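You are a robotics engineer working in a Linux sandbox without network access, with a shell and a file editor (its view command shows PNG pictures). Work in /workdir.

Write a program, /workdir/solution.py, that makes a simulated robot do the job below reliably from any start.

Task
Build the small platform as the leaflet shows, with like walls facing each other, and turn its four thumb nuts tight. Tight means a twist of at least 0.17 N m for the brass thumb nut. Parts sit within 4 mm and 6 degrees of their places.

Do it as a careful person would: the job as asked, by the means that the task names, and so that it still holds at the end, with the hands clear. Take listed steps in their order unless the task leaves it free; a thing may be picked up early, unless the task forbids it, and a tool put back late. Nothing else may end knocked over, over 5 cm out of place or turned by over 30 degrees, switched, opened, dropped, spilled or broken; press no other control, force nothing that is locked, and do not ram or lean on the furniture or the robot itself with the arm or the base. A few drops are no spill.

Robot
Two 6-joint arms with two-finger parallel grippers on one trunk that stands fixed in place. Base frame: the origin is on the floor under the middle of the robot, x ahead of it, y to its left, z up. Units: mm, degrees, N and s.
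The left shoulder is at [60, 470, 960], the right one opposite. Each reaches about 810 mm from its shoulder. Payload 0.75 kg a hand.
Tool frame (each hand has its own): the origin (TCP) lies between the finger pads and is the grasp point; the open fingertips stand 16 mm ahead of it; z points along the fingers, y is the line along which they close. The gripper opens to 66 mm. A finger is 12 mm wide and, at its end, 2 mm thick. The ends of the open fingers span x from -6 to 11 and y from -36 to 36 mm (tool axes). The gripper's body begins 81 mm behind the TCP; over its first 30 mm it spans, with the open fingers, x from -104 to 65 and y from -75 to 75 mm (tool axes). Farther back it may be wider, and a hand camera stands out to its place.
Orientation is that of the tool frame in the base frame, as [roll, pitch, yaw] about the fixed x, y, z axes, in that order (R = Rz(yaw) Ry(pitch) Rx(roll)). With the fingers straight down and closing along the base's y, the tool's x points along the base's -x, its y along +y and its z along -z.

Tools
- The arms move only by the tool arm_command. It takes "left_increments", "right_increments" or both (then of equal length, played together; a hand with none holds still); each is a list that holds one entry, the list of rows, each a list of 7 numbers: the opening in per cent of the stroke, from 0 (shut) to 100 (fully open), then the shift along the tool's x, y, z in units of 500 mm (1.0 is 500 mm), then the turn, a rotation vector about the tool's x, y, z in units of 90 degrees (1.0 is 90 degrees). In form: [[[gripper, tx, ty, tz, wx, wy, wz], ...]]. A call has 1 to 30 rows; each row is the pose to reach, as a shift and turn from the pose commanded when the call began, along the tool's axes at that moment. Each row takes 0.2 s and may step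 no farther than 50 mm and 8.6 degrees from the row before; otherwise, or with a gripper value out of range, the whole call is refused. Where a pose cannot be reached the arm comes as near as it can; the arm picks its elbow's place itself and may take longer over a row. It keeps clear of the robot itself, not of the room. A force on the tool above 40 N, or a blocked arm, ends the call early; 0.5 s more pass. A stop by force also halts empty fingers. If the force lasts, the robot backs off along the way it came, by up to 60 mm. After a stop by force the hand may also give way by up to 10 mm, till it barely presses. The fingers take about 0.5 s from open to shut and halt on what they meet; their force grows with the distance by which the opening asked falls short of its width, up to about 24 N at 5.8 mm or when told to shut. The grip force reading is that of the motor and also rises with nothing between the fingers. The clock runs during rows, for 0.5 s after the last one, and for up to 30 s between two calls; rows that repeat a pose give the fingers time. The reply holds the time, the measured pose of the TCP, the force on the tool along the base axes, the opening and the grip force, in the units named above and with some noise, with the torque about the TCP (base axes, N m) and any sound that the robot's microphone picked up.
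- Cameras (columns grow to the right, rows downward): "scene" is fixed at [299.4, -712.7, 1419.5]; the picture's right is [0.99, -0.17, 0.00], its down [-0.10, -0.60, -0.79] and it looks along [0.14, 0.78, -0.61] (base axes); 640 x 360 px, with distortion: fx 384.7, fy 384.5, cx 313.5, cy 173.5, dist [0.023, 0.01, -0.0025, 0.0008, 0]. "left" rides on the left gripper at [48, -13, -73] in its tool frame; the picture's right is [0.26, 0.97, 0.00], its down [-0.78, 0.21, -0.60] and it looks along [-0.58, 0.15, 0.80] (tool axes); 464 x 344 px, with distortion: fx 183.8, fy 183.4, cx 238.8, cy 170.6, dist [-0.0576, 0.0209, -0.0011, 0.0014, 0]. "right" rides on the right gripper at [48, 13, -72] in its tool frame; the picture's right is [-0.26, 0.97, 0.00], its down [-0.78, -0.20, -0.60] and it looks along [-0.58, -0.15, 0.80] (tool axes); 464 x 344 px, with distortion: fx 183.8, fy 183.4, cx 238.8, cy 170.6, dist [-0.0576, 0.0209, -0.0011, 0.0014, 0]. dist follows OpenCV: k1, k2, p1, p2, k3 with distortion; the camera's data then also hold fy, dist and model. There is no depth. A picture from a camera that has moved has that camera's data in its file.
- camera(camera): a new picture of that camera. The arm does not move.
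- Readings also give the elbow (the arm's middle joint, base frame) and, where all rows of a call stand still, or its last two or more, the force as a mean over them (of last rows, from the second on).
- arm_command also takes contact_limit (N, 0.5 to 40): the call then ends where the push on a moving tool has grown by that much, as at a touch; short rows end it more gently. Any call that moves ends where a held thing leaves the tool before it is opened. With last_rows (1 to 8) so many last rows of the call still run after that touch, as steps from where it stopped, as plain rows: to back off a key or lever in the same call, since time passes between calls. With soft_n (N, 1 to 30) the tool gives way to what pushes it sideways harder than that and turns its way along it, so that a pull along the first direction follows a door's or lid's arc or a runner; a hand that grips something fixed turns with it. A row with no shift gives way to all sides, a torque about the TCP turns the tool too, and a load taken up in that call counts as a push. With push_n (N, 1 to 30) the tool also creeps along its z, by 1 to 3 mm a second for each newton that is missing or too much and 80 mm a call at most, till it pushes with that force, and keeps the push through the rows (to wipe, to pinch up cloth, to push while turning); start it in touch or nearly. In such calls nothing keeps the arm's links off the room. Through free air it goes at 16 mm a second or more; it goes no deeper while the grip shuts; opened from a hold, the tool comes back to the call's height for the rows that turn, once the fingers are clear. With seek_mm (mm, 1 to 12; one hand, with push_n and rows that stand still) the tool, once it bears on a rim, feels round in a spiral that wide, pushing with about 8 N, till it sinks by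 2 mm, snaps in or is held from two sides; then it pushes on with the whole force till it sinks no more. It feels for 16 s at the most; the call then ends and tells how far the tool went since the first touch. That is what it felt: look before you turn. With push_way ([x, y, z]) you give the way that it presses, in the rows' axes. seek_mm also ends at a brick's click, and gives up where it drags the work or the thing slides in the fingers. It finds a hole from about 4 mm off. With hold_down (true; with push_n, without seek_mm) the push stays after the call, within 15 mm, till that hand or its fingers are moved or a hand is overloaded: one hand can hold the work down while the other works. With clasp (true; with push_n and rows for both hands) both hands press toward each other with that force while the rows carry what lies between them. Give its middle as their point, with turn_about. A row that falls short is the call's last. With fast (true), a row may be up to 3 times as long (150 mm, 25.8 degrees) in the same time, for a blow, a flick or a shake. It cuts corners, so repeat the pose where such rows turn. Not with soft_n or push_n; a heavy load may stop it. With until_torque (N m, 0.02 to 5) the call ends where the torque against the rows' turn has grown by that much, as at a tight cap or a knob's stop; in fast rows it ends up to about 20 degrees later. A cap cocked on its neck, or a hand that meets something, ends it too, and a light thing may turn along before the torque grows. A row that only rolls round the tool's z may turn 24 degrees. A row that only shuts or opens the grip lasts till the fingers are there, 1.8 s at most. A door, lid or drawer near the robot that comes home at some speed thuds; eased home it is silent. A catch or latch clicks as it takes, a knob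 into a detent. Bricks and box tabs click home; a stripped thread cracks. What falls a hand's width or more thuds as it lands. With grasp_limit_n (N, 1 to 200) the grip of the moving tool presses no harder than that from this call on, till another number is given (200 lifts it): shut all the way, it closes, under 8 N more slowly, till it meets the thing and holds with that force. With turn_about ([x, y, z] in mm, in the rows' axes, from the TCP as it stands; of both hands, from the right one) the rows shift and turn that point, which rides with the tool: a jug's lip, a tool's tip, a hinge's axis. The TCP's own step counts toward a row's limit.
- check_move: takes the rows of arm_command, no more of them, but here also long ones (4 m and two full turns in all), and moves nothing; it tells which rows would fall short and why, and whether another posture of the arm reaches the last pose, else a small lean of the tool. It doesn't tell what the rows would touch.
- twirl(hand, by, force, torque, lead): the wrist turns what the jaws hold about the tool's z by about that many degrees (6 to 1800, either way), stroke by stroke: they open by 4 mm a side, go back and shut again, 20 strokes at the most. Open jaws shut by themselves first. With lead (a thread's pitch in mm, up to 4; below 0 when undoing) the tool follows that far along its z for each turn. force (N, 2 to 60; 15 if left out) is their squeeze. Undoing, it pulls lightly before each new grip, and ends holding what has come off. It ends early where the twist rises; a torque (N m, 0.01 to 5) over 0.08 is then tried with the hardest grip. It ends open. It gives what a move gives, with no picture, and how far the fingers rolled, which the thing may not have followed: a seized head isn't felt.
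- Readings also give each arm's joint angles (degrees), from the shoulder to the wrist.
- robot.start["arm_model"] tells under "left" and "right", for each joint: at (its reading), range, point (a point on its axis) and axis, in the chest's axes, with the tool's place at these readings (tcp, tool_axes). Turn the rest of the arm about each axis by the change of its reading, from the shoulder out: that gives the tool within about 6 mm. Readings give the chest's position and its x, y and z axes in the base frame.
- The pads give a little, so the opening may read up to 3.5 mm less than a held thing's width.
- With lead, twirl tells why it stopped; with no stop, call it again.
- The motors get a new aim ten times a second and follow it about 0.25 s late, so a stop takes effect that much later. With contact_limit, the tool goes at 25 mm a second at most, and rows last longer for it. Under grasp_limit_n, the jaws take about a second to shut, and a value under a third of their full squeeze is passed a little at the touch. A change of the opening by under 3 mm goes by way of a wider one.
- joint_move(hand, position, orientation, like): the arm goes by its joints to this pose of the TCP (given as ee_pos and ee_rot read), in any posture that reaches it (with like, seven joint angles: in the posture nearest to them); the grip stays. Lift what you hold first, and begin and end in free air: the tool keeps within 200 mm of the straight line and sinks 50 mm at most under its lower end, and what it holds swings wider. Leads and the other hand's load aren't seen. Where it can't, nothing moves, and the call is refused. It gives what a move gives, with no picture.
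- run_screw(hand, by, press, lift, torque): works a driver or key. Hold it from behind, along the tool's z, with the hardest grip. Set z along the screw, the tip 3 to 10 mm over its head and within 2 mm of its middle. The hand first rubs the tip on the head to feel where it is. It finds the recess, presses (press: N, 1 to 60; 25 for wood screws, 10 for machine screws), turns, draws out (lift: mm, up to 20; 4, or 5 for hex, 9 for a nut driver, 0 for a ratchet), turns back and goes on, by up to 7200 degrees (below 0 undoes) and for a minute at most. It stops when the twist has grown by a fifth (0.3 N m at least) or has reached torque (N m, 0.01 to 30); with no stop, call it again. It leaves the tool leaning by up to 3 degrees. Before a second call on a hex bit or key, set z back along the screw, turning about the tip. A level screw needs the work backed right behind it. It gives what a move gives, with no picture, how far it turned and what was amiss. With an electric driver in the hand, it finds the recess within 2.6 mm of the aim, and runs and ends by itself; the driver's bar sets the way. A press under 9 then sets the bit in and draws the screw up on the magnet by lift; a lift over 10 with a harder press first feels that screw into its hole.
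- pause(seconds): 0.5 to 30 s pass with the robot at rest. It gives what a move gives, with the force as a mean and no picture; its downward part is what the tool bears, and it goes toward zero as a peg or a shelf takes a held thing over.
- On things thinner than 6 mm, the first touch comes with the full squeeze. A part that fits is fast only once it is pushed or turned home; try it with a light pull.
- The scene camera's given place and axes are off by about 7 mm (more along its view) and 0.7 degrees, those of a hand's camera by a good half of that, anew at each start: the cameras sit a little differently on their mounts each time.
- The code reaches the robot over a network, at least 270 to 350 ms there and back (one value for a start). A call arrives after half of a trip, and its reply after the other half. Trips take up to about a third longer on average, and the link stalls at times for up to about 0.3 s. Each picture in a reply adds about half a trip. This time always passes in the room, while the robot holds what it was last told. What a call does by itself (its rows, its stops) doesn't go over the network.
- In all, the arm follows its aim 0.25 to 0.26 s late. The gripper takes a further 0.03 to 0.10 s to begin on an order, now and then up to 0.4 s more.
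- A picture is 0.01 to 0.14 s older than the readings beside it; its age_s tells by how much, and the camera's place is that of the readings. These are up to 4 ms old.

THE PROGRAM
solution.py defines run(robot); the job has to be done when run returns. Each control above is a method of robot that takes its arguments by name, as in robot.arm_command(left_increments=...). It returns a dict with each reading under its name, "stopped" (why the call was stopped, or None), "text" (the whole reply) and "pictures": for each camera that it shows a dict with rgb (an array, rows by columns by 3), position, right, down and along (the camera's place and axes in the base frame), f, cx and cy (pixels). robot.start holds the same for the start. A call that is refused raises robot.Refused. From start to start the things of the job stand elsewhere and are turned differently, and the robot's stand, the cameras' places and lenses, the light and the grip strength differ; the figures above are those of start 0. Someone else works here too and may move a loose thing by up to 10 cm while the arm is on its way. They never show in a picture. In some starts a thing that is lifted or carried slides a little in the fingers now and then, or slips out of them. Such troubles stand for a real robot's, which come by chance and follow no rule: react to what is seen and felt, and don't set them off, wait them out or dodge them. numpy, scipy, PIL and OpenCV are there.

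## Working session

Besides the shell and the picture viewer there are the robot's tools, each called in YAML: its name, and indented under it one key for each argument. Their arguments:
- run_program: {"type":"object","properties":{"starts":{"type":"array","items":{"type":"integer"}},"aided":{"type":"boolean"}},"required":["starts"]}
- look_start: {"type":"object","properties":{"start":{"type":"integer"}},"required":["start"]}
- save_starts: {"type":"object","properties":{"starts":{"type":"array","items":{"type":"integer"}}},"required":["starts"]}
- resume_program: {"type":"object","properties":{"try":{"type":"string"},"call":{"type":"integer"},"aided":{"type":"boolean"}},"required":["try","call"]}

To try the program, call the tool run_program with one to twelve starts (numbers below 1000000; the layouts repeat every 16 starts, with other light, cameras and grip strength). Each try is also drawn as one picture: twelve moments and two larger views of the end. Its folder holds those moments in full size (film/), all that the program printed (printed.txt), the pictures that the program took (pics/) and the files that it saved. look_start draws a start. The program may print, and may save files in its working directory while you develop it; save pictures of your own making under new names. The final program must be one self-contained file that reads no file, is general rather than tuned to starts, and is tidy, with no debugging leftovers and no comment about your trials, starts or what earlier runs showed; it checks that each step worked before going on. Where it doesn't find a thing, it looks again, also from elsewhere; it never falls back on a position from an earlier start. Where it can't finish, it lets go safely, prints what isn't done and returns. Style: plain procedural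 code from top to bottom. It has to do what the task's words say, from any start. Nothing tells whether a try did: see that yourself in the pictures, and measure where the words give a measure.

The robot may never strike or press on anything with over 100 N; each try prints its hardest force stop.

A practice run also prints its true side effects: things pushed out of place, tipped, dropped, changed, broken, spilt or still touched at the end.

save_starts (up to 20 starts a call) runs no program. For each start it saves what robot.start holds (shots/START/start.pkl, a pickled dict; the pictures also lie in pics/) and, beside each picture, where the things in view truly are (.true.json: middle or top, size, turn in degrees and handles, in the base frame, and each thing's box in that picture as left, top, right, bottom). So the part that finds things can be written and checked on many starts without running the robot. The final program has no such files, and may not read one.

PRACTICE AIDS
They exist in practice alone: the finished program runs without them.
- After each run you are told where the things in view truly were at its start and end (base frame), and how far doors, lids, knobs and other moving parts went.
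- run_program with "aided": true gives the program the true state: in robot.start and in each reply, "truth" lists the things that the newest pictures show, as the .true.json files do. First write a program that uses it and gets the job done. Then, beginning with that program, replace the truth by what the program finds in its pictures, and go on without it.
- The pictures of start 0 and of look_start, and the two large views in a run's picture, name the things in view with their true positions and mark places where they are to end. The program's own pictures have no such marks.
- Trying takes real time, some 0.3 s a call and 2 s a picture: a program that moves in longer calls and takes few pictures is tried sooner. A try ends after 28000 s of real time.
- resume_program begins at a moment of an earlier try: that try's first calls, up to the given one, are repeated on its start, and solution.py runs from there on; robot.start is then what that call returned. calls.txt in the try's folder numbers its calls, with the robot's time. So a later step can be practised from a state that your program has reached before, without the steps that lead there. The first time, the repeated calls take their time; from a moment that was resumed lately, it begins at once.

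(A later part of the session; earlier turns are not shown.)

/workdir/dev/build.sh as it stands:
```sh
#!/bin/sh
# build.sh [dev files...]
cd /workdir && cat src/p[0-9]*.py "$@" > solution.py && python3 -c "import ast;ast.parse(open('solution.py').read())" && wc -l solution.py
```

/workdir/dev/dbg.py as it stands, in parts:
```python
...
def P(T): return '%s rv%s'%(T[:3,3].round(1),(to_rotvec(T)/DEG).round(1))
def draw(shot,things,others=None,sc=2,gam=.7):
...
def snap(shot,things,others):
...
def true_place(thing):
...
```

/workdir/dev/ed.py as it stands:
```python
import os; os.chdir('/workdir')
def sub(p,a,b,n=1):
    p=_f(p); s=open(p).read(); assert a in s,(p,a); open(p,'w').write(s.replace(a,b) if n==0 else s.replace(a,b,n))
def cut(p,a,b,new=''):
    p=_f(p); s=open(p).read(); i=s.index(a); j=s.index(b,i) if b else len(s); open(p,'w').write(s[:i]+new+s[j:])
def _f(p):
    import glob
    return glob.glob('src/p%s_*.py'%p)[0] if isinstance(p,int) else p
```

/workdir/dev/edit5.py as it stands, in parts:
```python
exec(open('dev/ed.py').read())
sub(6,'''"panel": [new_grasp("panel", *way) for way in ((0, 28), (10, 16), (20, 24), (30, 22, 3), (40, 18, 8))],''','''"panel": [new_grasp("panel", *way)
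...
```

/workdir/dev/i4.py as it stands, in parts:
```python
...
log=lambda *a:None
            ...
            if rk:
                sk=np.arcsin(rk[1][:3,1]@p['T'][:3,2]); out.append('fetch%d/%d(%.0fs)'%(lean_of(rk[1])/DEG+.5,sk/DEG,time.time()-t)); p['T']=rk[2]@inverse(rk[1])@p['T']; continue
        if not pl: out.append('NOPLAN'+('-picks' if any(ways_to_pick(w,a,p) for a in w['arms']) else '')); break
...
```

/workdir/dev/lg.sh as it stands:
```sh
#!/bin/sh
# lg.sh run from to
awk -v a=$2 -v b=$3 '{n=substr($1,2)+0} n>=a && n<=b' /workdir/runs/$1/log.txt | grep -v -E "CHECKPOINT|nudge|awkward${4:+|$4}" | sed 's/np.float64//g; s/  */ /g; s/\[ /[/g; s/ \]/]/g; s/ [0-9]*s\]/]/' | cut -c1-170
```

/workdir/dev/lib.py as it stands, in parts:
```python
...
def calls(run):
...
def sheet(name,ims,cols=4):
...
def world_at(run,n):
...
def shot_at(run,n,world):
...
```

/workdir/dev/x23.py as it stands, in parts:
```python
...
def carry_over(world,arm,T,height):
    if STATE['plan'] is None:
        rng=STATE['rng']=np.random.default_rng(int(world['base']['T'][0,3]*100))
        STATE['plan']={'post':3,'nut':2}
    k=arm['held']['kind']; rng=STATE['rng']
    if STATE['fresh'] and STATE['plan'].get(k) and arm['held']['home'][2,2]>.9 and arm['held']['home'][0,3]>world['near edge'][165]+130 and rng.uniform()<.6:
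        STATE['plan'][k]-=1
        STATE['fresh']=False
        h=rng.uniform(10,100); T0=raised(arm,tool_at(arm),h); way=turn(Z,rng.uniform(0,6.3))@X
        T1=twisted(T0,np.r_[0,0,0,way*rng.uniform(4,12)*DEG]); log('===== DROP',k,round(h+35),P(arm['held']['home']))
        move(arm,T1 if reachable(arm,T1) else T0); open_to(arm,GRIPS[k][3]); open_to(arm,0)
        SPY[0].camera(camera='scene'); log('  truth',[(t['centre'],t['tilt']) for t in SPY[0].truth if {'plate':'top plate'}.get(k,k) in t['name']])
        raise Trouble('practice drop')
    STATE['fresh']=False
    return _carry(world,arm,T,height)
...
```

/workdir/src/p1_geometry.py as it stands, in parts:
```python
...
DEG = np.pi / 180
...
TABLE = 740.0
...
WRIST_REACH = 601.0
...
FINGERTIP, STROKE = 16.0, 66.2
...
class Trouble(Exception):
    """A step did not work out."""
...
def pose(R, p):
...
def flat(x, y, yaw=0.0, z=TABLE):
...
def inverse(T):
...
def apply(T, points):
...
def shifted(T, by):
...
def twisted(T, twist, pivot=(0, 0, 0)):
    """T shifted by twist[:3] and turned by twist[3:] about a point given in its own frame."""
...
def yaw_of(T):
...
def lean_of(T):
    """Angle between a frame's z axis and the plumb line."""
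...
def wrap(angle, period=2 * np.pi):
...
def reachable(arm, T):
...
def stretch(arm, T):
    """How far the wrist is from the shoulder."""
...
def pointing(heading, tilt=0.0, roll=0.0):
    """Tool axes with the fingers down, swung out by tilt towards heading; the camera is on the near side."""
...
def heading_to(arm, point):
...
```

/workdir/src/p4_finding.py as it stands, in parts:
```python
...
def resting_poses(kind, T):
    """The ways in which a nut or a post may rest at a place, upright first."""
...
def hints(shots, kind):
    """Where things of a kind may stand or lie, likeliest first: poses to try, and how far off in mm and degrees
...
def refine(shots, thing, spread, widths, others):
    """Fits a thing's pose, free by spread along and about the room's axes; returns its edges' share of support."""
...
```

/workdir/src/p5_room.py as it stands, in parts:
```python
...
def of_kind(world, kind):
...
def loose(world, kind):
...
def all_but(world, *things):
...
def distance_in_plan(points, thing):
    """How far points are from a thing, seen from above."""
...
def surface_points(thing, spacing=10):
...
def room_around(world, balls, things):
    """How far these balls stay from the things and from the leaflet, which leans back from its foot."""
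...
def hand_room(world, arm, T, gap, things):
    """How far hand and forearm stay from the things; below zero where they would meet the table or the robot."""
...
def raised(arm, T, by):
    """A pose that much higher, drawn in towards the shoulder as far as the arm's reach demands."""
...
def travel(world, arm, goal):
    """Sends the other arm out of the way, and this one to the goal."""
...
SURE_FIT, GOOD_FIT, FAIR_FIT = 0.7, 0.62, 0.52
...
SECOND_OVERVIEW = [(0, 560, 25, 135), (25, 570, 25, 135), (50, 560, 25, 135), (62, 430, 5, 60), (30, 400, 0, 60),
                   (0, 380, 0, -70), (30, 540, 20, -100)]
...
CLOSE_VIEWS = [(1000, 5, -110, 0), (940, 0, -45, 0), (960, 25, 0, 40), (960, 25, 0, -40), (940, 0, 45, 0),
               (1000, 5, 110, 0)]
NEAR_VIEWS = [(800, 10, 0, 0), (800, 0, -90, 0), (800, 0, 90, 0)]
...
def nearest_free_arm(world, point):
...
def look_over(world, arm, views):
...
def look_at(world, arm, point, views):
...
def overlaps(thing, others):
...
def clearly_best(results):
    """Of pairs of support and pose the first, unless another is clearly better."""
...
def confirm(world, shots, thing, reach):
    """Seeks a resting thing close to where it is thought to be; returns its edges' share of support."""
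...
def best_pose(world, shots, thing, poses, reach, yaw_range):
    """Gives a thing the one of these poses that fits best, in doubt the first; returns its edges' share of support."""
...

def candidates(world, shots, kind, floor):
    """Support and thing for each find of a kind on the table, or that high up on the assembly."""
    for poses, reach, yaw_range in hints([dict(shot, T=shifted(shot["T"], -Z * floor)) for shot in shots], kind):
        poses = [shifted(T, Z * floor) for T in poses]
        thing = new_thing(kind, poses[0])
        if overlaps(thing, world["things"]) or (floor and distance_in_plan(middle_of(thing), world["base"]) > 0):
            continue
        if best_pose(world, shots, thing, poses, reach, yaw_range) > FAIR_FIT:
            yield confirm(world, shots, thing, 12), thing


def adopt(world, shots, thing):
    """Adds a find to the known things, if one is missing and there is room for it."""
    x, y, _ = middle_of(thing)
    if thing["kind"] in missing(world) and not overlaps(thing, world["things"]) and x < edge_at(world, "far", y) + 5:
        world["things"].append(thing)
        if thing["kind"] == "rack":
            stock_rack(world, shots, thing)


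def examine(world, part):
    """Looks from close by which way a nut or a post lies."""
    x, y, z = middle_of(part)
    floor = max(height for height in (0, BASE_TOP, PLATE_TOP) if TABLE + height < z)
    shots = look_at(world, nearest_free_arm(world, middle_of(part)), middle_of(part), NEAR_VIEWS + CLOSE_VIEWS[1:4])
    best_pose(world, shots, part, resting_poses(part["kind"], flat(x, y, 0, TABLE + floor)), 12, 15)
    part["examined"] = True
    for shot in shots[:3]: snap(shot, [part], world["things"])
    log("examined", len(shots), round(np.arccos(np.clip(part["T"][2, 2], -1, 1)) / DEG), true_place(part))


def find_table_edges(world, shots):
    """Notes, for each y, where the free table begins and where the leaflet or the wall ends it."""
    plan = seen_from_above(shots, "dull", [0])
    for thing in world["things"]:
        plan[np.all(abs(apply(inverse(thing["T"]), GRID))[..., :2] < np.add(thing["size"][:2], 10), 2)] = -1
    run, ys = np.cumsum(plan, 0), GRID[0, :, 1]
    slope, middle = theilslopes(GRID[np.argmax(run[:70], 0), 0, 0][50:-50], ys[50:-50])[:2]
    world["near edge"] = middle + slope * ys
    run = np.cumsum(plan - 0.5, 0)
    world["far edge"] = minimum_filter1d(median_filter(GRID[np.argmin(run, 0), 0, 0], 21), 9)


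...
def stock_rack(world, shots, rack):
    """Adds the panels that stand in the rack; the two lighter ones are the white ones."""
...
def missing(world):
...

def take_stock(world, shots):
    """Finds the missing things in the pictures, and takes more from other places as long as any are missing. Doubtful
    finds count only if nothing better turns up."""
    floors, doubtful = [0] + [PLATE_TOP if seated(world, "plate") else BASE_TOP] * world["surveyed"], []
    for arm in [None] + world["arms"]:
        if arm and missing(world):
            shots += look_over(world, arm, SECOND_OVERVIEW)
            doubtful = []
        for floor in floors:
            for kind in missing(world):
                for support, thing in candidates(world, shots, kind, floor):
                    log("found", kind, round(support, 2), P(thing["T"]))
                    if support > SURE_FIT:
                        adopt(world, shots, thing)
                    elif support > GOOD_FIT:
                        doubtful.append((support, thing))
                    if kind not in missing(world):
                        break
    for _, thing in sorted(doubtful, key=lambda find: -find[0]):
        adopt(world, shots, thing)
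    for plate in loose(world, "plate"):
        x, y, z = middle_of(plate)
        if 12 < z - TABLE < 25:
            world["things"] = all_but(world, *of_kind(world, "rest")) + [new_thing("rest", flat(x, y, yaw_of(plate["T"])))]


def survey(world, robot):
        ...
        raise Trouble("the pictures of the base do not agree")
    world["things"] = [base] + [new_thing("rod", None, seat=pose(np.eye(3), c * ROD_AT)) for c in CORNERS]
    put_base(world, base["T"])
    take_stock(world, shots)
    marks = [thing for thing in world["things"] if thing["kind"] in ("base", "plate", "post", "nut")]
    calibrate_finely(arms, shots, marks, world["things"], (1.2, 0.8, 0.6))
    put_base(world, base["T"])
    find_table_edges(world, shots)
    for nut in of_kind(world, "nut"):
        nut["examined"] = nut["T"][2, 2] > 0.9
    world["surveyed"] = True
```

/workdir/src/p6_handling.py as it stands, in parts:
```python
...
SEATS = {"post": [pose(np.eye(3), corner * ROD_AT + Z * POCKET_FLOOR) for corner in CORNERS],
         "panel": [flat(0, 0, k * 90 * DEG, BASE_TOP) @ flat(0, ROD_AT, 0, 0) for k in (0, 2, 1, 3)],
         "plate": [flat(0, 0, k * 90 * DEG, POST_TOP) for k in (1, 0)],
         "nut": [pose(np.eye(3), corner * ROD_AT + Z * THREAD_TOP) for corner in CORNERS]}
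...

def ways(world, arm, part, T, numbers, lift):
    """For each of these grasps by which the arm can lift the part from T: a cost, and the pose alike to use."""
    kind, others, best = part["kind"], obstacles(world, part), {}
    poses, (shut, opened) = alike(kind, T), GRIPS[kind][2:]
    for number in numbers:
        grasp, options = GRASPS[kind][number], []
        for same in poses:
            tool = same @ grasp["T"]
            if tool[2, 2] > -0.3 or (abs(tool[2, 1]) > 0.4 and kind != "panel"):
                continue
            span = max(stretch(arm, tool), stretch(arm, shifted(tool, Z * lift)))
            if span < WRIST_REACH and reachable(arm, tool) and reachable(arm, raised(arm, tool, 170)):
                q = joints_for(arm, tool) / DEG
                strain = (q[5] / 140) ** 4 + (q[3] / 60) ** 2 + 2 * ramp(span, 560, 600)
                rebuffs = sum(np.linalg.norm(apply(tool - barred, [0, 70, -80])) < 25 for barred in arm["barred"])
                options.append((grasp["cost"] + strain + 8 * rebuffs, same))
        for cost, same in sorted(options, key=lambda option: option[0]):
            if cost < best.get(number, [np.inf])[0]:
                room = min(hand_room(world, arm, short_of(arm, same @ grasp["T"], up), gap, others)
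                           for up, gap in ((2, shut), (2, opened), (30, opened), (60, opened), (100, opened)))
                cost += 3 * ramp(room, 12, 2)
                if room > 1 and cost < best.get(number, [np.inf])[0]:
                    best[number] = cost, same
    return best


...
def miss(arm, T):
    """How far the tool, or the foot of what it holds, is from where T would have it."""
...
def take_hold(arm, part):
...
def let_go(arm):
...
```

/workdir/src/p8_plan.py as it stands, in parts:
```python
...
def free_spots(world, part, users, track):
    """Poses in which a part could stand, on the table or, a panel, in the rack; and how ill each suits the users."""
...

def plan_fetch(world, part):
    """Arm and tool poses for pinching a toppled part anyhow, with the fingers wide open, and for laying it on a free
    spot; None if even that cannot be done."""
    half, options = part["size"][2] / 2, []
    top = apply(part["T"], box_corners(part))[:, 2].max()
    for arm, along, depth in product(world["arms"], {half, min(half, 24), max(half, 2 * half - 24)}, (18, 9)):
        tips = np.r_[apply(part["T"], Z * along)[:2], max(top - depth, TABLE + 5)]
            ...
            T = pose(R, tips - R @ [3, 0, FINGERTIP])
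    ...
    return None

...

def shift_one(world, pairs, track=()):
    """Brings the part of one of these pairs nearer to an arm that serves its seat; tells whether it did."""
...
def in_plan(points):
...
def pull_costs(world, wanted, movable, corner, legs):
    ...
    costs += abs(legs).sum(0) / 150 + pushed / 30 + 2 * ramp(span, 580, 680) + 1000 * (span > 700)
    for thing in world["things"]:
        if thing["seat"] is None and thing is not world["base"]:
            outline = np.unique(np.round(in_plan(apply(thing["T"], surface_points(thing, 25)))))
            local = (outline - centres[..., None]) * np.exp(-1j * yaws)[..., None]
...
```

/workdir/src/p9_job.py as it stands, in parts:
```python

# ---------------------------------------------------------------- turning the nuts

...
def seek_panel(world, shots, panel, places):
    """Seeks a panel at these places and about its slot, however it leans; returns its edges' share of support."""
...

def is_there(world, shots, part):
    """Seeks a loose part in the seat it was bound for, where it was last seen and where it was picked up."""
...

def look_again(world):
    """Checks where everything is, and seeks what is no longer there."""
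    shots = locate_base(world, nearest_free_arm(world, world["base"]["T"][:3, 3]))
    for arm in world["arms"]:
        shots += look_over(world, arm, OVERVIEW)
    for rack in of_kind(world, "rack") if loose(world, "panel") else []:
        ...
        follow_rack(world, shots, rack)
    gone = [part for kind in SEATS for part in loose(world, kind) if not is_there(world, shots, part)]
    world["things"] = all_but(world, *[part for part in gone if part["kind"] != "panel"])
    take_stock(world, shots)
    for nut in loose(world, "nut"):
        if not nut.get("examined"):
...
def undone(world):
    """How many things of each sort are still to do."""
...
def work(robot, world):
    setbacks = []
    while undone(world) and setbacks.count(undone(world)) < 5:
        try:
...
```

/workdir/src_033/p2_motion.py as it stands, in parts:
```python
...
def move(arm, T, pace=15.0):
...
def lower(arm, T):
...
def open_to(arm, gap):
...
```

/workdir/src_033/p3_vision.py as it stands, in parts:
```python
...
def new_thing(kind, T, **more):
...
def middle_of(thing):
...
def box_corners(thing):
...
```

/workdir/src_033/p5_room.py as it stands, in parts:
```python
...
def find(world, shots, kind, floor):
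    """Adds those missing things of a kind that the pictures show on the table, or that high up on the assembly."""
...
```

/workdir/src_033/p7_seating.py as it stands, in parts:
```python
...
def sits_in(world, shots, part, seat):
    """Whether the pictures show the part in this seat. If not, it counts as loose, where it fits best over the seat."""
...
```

```bash
cd /workdir; cat > /tmp/t.py <<'E'
exec(open('/workdir/dev/lib.py').read())
run='034_start75'; w=world_at(run,121)
ims=[]
for n in (110,116,131,133,140,142):
    try: s=shot_at(run,n,w)
    except Exception as e: s=shot_at(run,n-1,w)
    ims.append(draw(s,loose(w,'post')+loose(w,'plate'),w['things'],sc=1.3))
sheet('a',ims,3)
print([ (c['n'],c['kw'].get('camera')) for c in calls(run) if 85<c['n']<122 and c['name']=='camera'])
for p in loose(w,'post')+loose(w,'plate'): print(apply(p['T'],box_corners(p))[:,:2].round().tolist())
for c in calls(run):
    if 120<c['n']<132 and 't' in c['r']: print(c['n'],c['r']['t'],[l for l in c['r']['text'].split('\n') if 'heard' in l])
E
python3 /tmp/t.py; ls v | head -3
```

```text
[(86, 'left'), (88, 'left'), (90, 'left'), (92, 'left'), (94, 'left'), (97, 'right'), (99, 'right'), (101, 'right'), (103, 'right'), (105, 'right'), (107, 'right'), (110, 'left'), (112, 'left'), (114, 'left'), (116, 'left'), (118, 'left'), (120, 'left')]
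[[627.0, 135.0], [602.0, 132.0], [605.0, 107.0], [630.0, 110.0], [627.0, 135.0], [602.0, 132.0], [605.0, 107.0], [630.0, 110.0]]
[[531.0, 43.0], [508.0, 53.0], [498.0, 31.0], [520.0, 20.0], [531.0, 43.0], [508.0, 53.0], [498.0, 31.0], [520.0, 20.0]]
[[397.0, -59.0], [376.0, -73.0], [389.0, -94.0], [410.0, -80.0], [397.0, -59.0], [376.0, -73.0], [389.0, -94.0], [410.0, -80.0]]
[[423.0, -241.0], [423.0, -241.0], [431.0, -217.0], [431.0, -217.0], [517.0, -274.0], [517.0, -274.0], [525.0, -251.0], [525.0, -251.0]]
[[298.0, -370.0], [448.0, -426.0], [504.0, -276.0], [354.0, -220.0], [298.0, -370.0], [448.0, -426.0], [504.0, -276.0], [354.0, -220.0]]
121 297.4 []
122 301.9 []
123 305.4 []
124 306.6 []
125 308.9 []
126 312.8 []
127 315.8 []
128 317.1 []
129 319.8 []
130 323.3 []
a.png
b.png
m0.png
```

View /workdir/v/a.png

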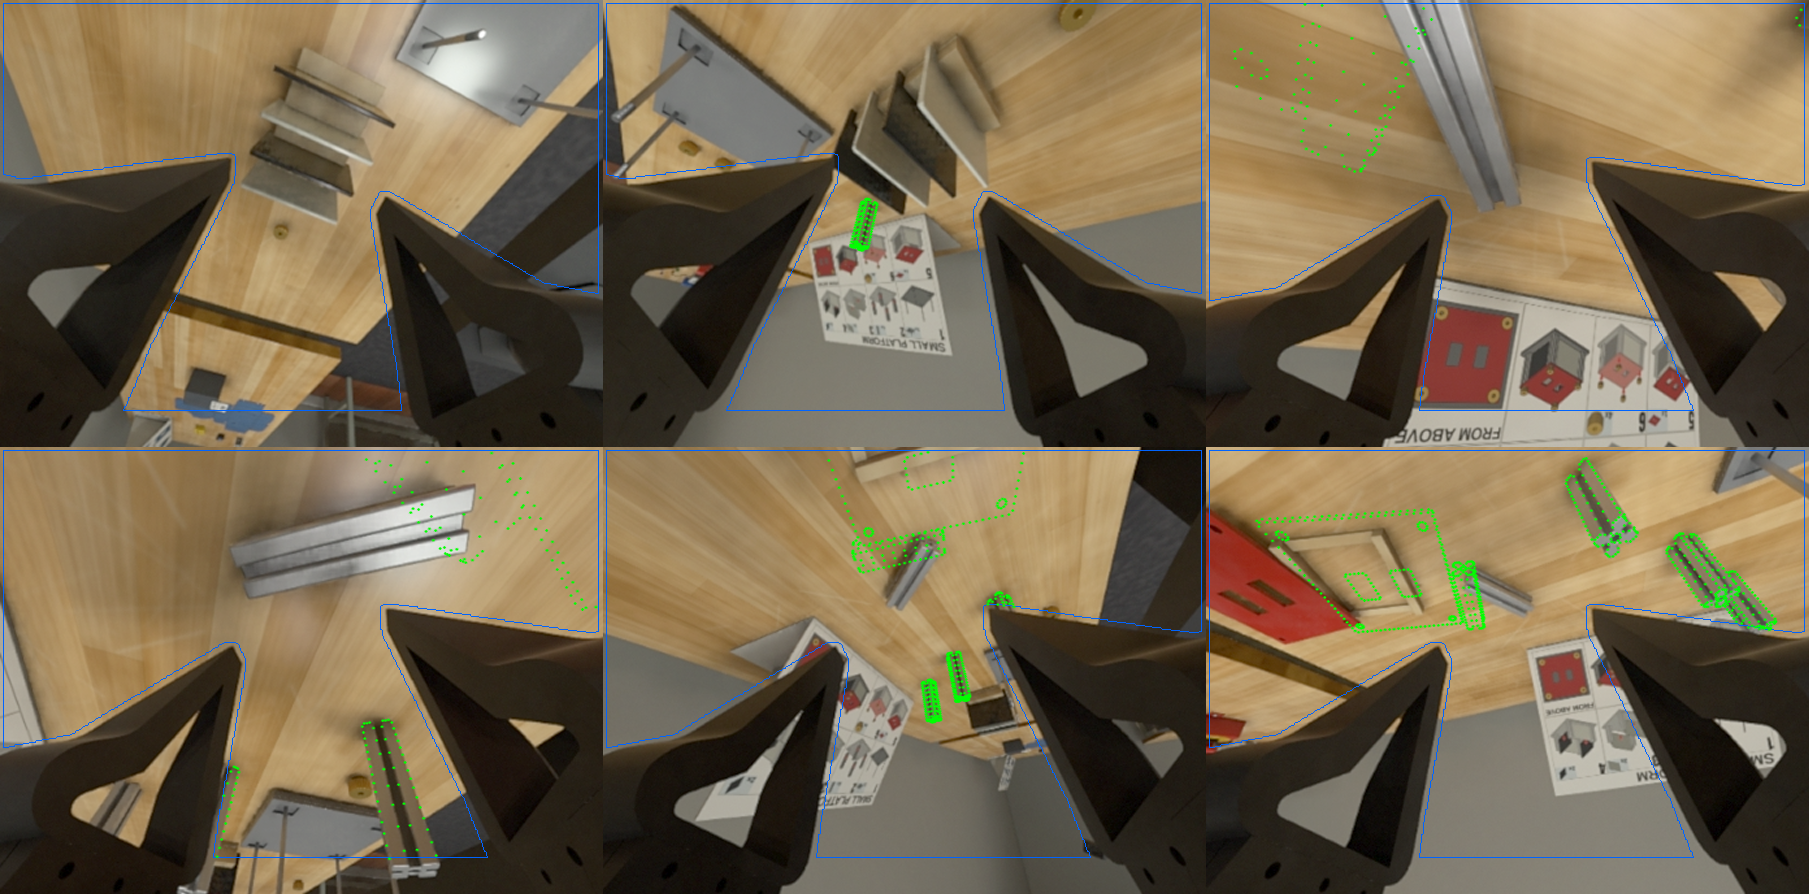

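```bash
cd /workdir; dev/lg.sh 034_start80 60 2000 | grep -E "DROP|truth|found|fetch|examined|TROUBLE [^ip]|pick post .* 752|pick plate|put .*752" | awk '/found/ && $4<0.62 {next} {print}' | cut -c1-150 | head -30; n=$(grep -m1 "does not sit" runs/034_start78/log.txt | cut -c2- | cut -d' ' -f1); dev/lg.sh 034_start78 $((n-22)) $((n+60)) "hint|again (nut|plate)" | head -24;  dev/lg.sh 034_start76 1040 1056
```

```text
[70] ===== DROP post 51 [460.5 -1.7 740.] rv[0. 0. -14.1]
[74] truth [([703.0, -185.0, 790.0], 0), ([462.0, -140.0, 790.0], 0), ([384.0, -180.0, 790.0], 0), ([532.0, 0.0, 752.0], 90)]
[121] found post 0.86 [381.3 -179.5 740.] rv[0. 0. 2.5]
[121] found post 0.83 [381.3 -179.7 740.] rv[0. 0. 1.8]
[121] found post 0.68 [461.3 -143.2 740.] rv[0. 0. 14.8]
[121] found post 0.82 [579. -1.9 752.5] rv[-2.4 -90. -2.4]
[121] fetch post right [497.7 1.9 762.4] rv[-2.5 150. 0.7] [558.6 -439.7 762.4] rv[-4.5 149.9 1.2]
[141] examined 5 90 T(-0.7 2.0 0.5 y95 t90)
[144] pick post right 90 [541.3 -441.1 752.5] rv[-1.9 90. 1.9] 0.79 [0. 1.4 0.4] rv[0.8 0. -0.] T(-0.3 2.7 0.5 y95 t90)
[163] put [364.3 -289.7 752.5] rv[-64.4 72.3 64.4] stands 0.92 [0. -1.3 -0.6] rv[-0.3 0. 0.]
[167] pick post right 60 [376.4 -191. 752.5] rv[73.9 66.2 -73.9] 0.88 [0. 0.7 -0.2] rv[-0.1 -0. -0.] T(-2.3 1.4 0.5 y-6 t90)
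[378] ===== DROP post 125 [460.5 -138.4 740.] rv[0. 0. 52.2]
[382] truth [([703.0, -185.0, 790.0], 0), ([275.0, -209.0, 16.0], 90), ([343.0, -43.0, 800.0], 0), ([483.0, 88.0, 800.0], 180)]
[429] found post 0.68 [702.2 -183. 740.] rv[0. 0. -8.7]
[429] found post 0.85 [699.7 -184. 740.] rv[0. 0. 20.6]
[429] found post 0.63 [792.6 56.5 752.5] rv[73.5 -66.4 73.5]
[444] found post 0.68 [702.2 -183. 740.] rv[0. 0. -8.7]
[459] found post 0.86 [700.4 -183.5 740.] rv[0. 0. 21.4]
[459] found post 0.86 [699.9 -183.7 740.] rv[0. 0. -69.]
[473] examined 6 0 T(-3.5 0.2 0.0 y169 t0)
[485] examined 5 0 T(-0.6 1.2 0.0 y135 t0)
[499] examined 6 0 T(-3.3 1.1 0.0 y154 t0)
[513] ===== DROP post 90 [700.8 -183.3 740.] rv[0. 0. 19.4]
[517] truth [([622.0, -229.0, 774.0], 90), ([275.0, -209.0, 16.0], 90), ([483.0, 88.0, 800.0], 180)]
[564] found post 0.75 [668.7 -211.4 752.5] rv[14. -89.2 14.]
[564] found post 0.77 [667.3 -211.8 752.5] rv[14.1 -89.2 14.1]
[579] found post 0.75 [668.7 -211.4 752.5] rv[14. -89.2 14.]
[594] found post 0.76 [667.8 -212.2 752.5] rv[14. -89.2 14.]
[594] TROUBLE no post is to be had for the next step
[641] found post 0.62 [793.4 56.9 752.5] rv[72.9 -66.9 72.9]
[688] grip 0.79 0.79 0.79 [-1. -1.5 -1.3] rv[-1.1 0.7 0.1] gap 3.9 T(-0.2 3.1 -3.5 y-99 t1)
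[688] base 347 0.78 [0.3 0.1 0.] rv[0. 0. -0.1]
[691] over [-0.31 -0.59 3.89] [0.4 -0.5 1.2]
[693] touch [0.82 -1.1 -4.19] [1.5 -1.1 0.2]
[694] grip 0.86 0.86 [0.1 0.4 1.] rv[0.4 -0.2 -0.] gap 3.9 T(-0.0 2.9 -1.7 y-99 t1)
[694] first -2.7
[696] grip 0.85 0.85 [-0. 0. 0.2] rv[0. -0. 0.] gap 3.9 T(0.7 2.3 -1.5 y-99 t0)
[696] second -12.9 [-1.1 -0.3 1.7]
[697] down 53 [-1.04 0.1 52.64] [-0.6 0.2 0.9]
[698] down 23 [-0.71 0.11 23.62] [0.8 0.1 0.8]
[699] down 6 [-0.06 0.17 7.14] [-0.9 -0.3 0.9]
[700] down -3 [0.1 0.54 -1.9] [0.1 0.7 4.6]
[709] locate left 3 0.68 [343.7 39.6 740.] rv[0. 0. -8.8] moved [-0.4 -0.2 0.] rv[0. 0. 0.2] T(0.7 2.6 0.0 y-99 t0)
[709] inspect panel 0.49 [0.58 1.2 0.89] T(0.6 3.1 1.4 y-99 t0)
[709] TROUBLE a panel does not sit in its place
[718] locate left 3 0.71 [343.8 39.8 740.] rv[0. 0. -8.8] moved [0.1 0.2 0.] rv[0. 0. 0.] T(0.8 2.8 0.0 y-99 t0)
[756] rack 0.74 [0. 0.1 0.] rv[0. 0. 0.1]
[756] again panel 0.86 [486.2 395.9 747.2] rv[-0.3 -0.1 35.7] T(-1.0 3.1 -0.3 y35 t0)
[756] inspect panel 0.61 [0.16 -0.69 0.16] T(0.3 1.4 0.7 y-99 t0)
[756] plan panel [(1.6)]
[759] pick panel left 10 [486.2 395.9 747.2] rv[-0.3 -0.1 35.7] 0.9 [-0.1 -0.2 -0.] rv[-0. 0. -0.2] T(-1.0 2.9 -0.3 y35 t0)
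[763] shut 3.9 [-0.01 -0.17 -0.2]
[764] lifted [-1.96 -0.75 32.]
[765] grip 0.83 0.85 [0.8 0.1 -1.5] rv[0. -0.3 -0.2] gap 3.9 T(-1.1 3.7 -2.6 y35 t0)
[1044] locate right 3 0.79 [382.9 48.7 740.] rv[0. 0. -12.4] moved [0.1 -0.1 0.] rv[0. 0. -0.1] T(-2.1 -1.3 0.0 y-102 t0)
[1044] inspect nut 0.87 [-0.2 -0.07 -0.07] T(-2.8 -1.8 -0.1 y-102 t0)
[1044] plan nut [(2.6)]
[1048] pick nut left 12 [410.4 321.6 740.] rv[0. 0. -23.5] 0.84 [-1.7 -2.2 0.] rv[0. 0. 0.] T(-2.0 -2.7 0.0 y-158 t0)
[1053] shut 22.5 [0.14 -1.75 0.11]
[1054] lifted [0.78 -1. 35.59]
[1055] TROUBLE the nut is not in the fingers
```

```bash
cd /workdir; cat > /tmp/e.py <<'E'
exec(open('dev/ed.py').read())
cut(5,'def candidates','def adopt','''def floors(world):
    """Height over the table and carrier of each level on which a part may lie."""
    carriers = (of_kind(world, "base") + of_kind(world, "plate")) * world["surveyed"]
    return [(0, None)] + [(thing["T"][2, 3] + thing["size"][2] - TABLE, thing) for thing in carriers]


def candidates(world, shots, kind, floor, carrier):
    """Support and thing for each find of a kind on a level."""
    for poses, reach, yaw_range in hints([dict(shot, T=shifted(shot["T"], -Z * floor)) for shot in shots], kind):
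        poses = [shifted(T, Z * floor) for T in poses]
        thing = new_thing(kind, poses[0])
        if overlaps(thing, world["things"]) or (carrier and distance_in_plan(middle_of(thing), carrier) > 0):
            continue
        if best_pose(world, shots, thing, poses, reach, yaw_range) > FAIR_FIT:
            yield confirm(world, shots, thing, 12), thing


''')
cut(5,'def examine','def find_table_edges','''def examine(world, part):
    """Looks from close by on what and which way up a part lies, and whether it leans; forgets it if it is not there."""
    kind, middle, others = part["kind"], middle_of(part), all_but(world, part)
    levels = [floor for floor, carrier in floors(world) if abs(TABLE + floor - middle[2]) < 70
              and not (carrier is part or carrier and distance_in_plan(middle, carrier) > 20)]
    near = [(z + max(levels), *angles) for z, *angles in NEAR_VIEWS if kind == "nut"]
    shots = look_at(world, nearest_free_arm(world, middle), middle, near + CLOSE_VIEWS[1:5])
    poses = [T for floor in levels for T in resting_poses(kind, flat(*middle[:2], 0, TABLE + floor))]
    support = best_pose(world, shots, part, [part["T"]] + poses * (kind != "plate"), 16, 15)
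    results = [(support, part["T"])]
    results.append((refine(shots, part, [3, 3, 5, 5 * DEG, 5 * DEG, 2 * DEG], (4, 3, 2, 1.2, 0.7), others), part["T"]))
    support, part["T"] = clearly_best(results)
    part["examined"] = True
    for shot in shots[:3]: snap(shot, [part], world["things"])
    log("examined", kind, len(shots), [round(r[0], 2) for r in results], round(np.arccos(np.clip(part["T"][2, 2], -1, 1)) / DEG), true_place(part))
    if support < FAIR_FIT:
        world["things"] = others


''')
cut(5,'def take_stock','    for plate in loose','''def take_stock(world, shots, doubtful):
    """Finds the missing things in the pictures, and takes more from other places as long as any are missing. Doubtful
    finds, each with its support, count only if nothing better turns up."""
    for arm in [None] + world["arms"]:
        if arm and missing(world):
            shots += look_over(world, arm, SECOND_OVERVIEW)
        for level in floors(world):
            for kind in missing(world):
                for support, thing in candidates(world, shots, kind, *level):
                    log("found", kind, round(support, 2), P(thing["T"]))
                    if support > SURE_FIT:
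                        adopt(world, shots, thing)
                    elif support > GOOD_FIT:
                        doubtful.append((support, thing))
                    if kind not in missing(world):
                        break
    for _, thing in sorted(doubtful, key=lambda find: -find[0]):
        adopt(world, shots, dict(thing, examined=False))
''')
sub(5,'''    for plate in loose(world, "plate"):
        x, y, z = middle_of(plate)
        if 12 < z - TABLE < 25:
            world["things"] = all_but(world, *of_kind(world, "rest")) + [new_thing("rest", flat(x, y, yaw_of(plate["T"])))]
''','')
sub(5,'''    take_stock(world, shots)
    marks''','''    take_stock(world, shots, [])
    marks''')
sub(5,'''    for nut in of_kind(world, "nut"):
        nut["examined"] = nut["T"][2, 2] > 0.9
''','''    for thing in world["things"]:
        thing.setdefault("examined", thing["T"][2, 2] > 0.9)
''')
sub(5,'''        if thing["kind"] == "rack":
            stock_rack(world, shots, thing)


def examine''','''        if thing["kind"] == "rack":
            stock_rack(world, shots, thing)
        if thing["kind"] == "plate" and thing["T"][2, 3] > TABLE + 9:
            world["things"].append(new_thing("rest", flat(x, y, yaw_of(thing["T"]))))


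def examine''')
cut(9,'def is_there','def look_again','''def seek_again(world, shots, part):
    """Seeks a loose part in the seat it was bound for, where it was last seen and where it was picked up; returns its
    edges' share of support."""
    places = [part["T"], part.get("home", part["T"])]
    if "bound for" in part:
        if sits_in(world, shots, part, part.pop("bound for")):
            return 1.0
        places.append(part["T"])
    if part["kind"] == "panel":
        support = seek_panel(world, shots, part, places)
    else:
        support = best_pose(world, shots, part, places, 12, 12)
    log("again", part["kind"], round(support, 2), P(part["T"]), true_place(part))
    if support < FAIR_FIT:
        part["T"] = places[1]
    return support


''')
cut(9,'    gone = [part','# ------','''    finds = [(seek_again(world, shots, part), part) for kind in SEATS for part in loose(world, kind)]
    unsure = [(support, part) for support, part in finds if support < SURE_FIT and part["kind"] != "panel"]
    world["things"] = all_but(world, *[part for _, part in unsure])
    take_stock(world, shots, [find for find in unsure if find[0] > FAIR_FIT])


''')
sub(9,'''                look_again(world)
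''','''                look_again(world)
            for part in loose(world, "plate") + loose(world, "post") + loose(world, "nut"):
                if not part.get("examined"):
                    examine(world, part)
''')
sub(9,'setbacks.count(undone(world)) < 5','setbacks.count(undone(world)) < 7')
cut(8,'def plan_fetch','def shift_one','''def squared(part, T):
    """The pose into which a lying post swings when the fingers shut on it from T. A nut stays as it is."""
    skew = wrap(np.angle(in_plan(T[:3, 1]) / in_plan(part["T"][:3, 2])) + 90 * DEG, np.pi) * (part["kind"] == "post")
    return twisted(part["T"], np.r_[0, 0, 0, Z * skew], apply(inverse(part["T"]) @ T, Z * FINGERTIP))


def pinches(world, part):
    """Cost, arm and tool pose for each way in which the wide open fingers get round a toppled part at all."""
    post, top = part["kind"] == "post", apply(part["T"], box_corners(part))[:, 2].max()
    for arm, along, depth in product(world["arms"], (24, 50, 76) if post else [8], (18, 9) if post else [18]):
        tips = np.r_[apply(part["T"], Z * along)[:2], max(top - depth, TABLE + 5)]
        for swing, tilt in product(range(-90, 91, 15), range(0, 46, 5)):
            R = pointing(heading_to(arm, tips) + swing * DEG, tilt * DEG)
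            T = pose(R, tips - R @ [3, 0, FINGERTIP])
            if not liftable(arm, T):
                continue
            room = min(hand_room(world, arm, raised(arm, T, up), STROKE, world["things"]) for up in (0, 40, 80))
            points = apply(squared(part, T), surface_points(part))
            jostles = room_around(world, np.c_[points, np.zeros(len(points))], all_but(world, part)) < 1
            if room > 2:
                swept = np.linalg.norm(points - apply(part["T"], surface_points(part)), axis=1).max()
                yield tilt / 10 + abs(along - 50) / 8 - depth - room + jostles * swept, arm, T


def plan_fetch(world, part):
    """Arm and tool poses for taking a toppled part to a free spot; None if even that cannot be done."""
    for _, arm, T in sorted(pinches(world, part), key=lambda pinch: pinch[0])[:6]:
        spots, costs = free_spots(world, part, [arm], [])
        middle = middle_of(dict(part, T=squared(part, T)))
        for spot in spots[np.argsort(costs)[:200]]:
            R = pointing(yaw_of(spot), lean_of(T))
            end = pose(R, np.r_[spot[:2, 3], middle[2]] - R @ apply(inverse(T), middle))
            if liftable(arm, end) and hand_room(world, arm, end, STROKE, all_but(world, part)) > 3:
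                return arm, T, end
    return None


def fetch(world, part, arm, start, end):
    """Pinches a toppled part that no proper grasp reaches, and lays it down where one does."""
    log("fetch", part["kind"], arm["name"], P(start), P(end))
    arm["opening"] = STROKE
    travel(world, arm, raised(arm, start, 45))
    lower(arm, start)
    for gap in (58, 50, 42, 34):
        open_to(arm, gap)
    part["T"] = squared(part, start)
    take_hold(arm, part)
    log("  shut", arm["gap"], miss(arm, start))
    move(arm, raised(arm, start, 35), 6)
    if arm["gap"] < 10:
        raise Trouble(f"the {part['kind']} is not in the fingers")
    travel(world, arm, raised(arm, end, 35))
    lower(arm, end)
    let_go(arm)
    part["T"] = end @ inverse(start) @ part["home"]
    examine(world, part)


''')
sub(6,'''def ways(world''','''def liftable(arm, T):
    """Whether the arm reaches a pose, and can rise from it over everything."""
    return stretch(arm, T) < WRIST_REACH and reachable(arm, T) and reachable(arm, raised(arm, T, 170))


def ways(world''')
sub(6,'span < WRIST_REACH and reachable(arm, tool) and reachable(arm, raised(arm, tool, 170))','span < WRIST_REACH and liftable(arm, tool)')
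sub('dev/i4.py',"p['T']=rk[2]@inverse(rk[1])@p['T']","p['T']=rk[2]@inverse(rk[1])@squared(p,rk[1])")
E
python3 /tmp/e.py; sed -n '/^def look_again/,$p' src/p9_job.py; (timeout 550 python3 dev/i4.py 1 60 post side > /tmp/a.txt 2>&1 &  timeout 550 python3 dev/i4.py 1 30 nut side > /tmp/b.txt 2>&1; wait); cat /tmp/a.txt /tmp/b.txt
```

```text
def look_again(world):
    """Checks where everything is, and seeks what is no longer there."""
    shots = locate_base(world, nearest_free_arm(world, world["base"]["T"][:3, 3]))
    for arm in world["arms"]:
        shots += look_over(world, arm, OVERVIEW)
    for rack in of_kind(world, "rack") if loose(world, "panel") else []:
        shots += look_at(world, nearest_free_arm(world, middle_of(rack)), middle_of(rack) + Z * 40, CLOSE_VIEWS)
        follow_rack(world, shots, rack)
    finds = [(seek_again(world, shots, part), part) for kind in SEATS for part in loose(world, kind)]
    unsure = [(support, part) for support, part in finds if support < SURE_FIT and part["kind"] != "panel"]
    world["things"] = all_but(world, *[part for _, part in unsure])
    take_stock(world, shots, [find for find in unsure if find[0] > FAIR_FIT])


# ---------------------------------------------------------------- from start to end

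def undone(world):
    """How many things of each sort are still to do."""
    counts = {f"{kind}s to set": count - len(seated(world, kind))
              for kind, count in (("post", 4), ("panel", 4), ("plate", 1), ("nut", 4))}
    counts["nuts to tighten"] = 4 - sum("twist" in nut for nut in seated(world, "nut"))
    return {what: count for what, count in counts.items() if count}


def run(robot):
    work(robot, {"arms": [], "things": [], "surveyed": False})


def work(robot, world):
    setbacks = []
    while undone(world) and setbacks.count(undone(world)) < 7:
        try:
            free_hands(world)
            if not world["surveyed"]:
                survey(world, robot)
            elif setbacks:
                look_again(world)
            for part in loose(world, "plate") + loose(world, "post") + loose(world, "nut"):
                if not part.get("examined"):
                    examine(world, part)
            while undone(world):
                checkpoint(world, "go")
                advance(world)
        except Trouble as trouble:
            log("TROUBLE", trouble)
            print(f"Setback: {trouble}.")
            setbacks.append(undone(world))
    with suppress(Trouble):
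        free_hands(world)
    if undone(world):
        print("Not done:", ", ".join(f"{what}: {count}" for what, count in undone(world).items()))
    else:
        print("Done. Twist on the nuts, N m:", ", ".join(f"{nut['twist']:.2f}" for nut in seated(world, "nut")))
029_start45 78 [622.  43.] r 704 ang 56 room 60 rack fetch35/28(1s) fetch5/0(1s) l90 l-49 OK
029_start47 216 [ 632. -334.] r 589 ang 3 room 14 plate fetch0/-2(2s) r90 r-49 OK
032_start63 62 [619. 107.] r 666 ang 55 room 47 base fetch35/-10(1s) fetch0/0(2s) l70 OK
032_start61 240 [ 519. -234.] r 518 ang 2 room 5 nut fetch15/2(2s) r70 OK
032_start52 332 [ 628. -115.] r 670 ang 64 room 154 base fetch35/-19(1s) r90 r-49 OK
032_start55 257 [595. -65.] r 670 ang 83 room 132 plate fetch25/55(1s) r90 r-49 OK
029_start46 277 [509.  24.] r 635 ang 0 room 33 base fetch15/0(1s) l90 l-49 OK
029_start47 62 [558. -18.] r 673 ang 7 room 2 post fetch35/-6(1s) r90 r-49 OK
032_start52 263 [ 633. -278.] r 604 ang 2 room 75 post fetch5/2(2s) r90 r-49 OK
{'OK': 57, 'FLOOR': 3}
029_start40 469 [428. -87.] r 530 ang 88 room 2 base fetch25/-47(0s) r-40 OK
029_start48 680 [ 646. -215.] r 640 ang 61 room 7 rest fetch15/61(0s) r65 r50 OK
032_start52 593 [295. 164.] r 386 ang 3 room 38 base fetch25/77(1s) l-40 OK
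029_start39 593 [ 228. -120.] r 387 ang 55 room 1 nut fetch30/36(1s) l-40 OK
{'OK': 28, 'FLOOR': 2}
```

```bash
cd /workdir; cat > /tmp/e.py <<'E'
exec(open('dev/ed.py').read())
sub('dev/x23.py',"STATE['plan']={'post':3,'nut':2}","STATE['plan']={'post':2,'nut':2,'plate':1}")
sub('dev/x23.py',"rng.uniform(4,12)","rng.uniform(2,25 if k=='plate' else 10)")
open('dev/x23.py','a').write('''_look_again=look_again
def look_again(world):
    _look_again(world); log('MISSING',missing(world))
    STATE['lost']=STATE.get('lost',0)+1 if missing(world) else 0
    if STATE['lost']>1: raise RuntimeError('practice ends: part lost')
''')
E
python3 /tmp/e.py; dev/build.sh dev/dbg.py dev/x23.py
```

```text
2308 solution.py
```

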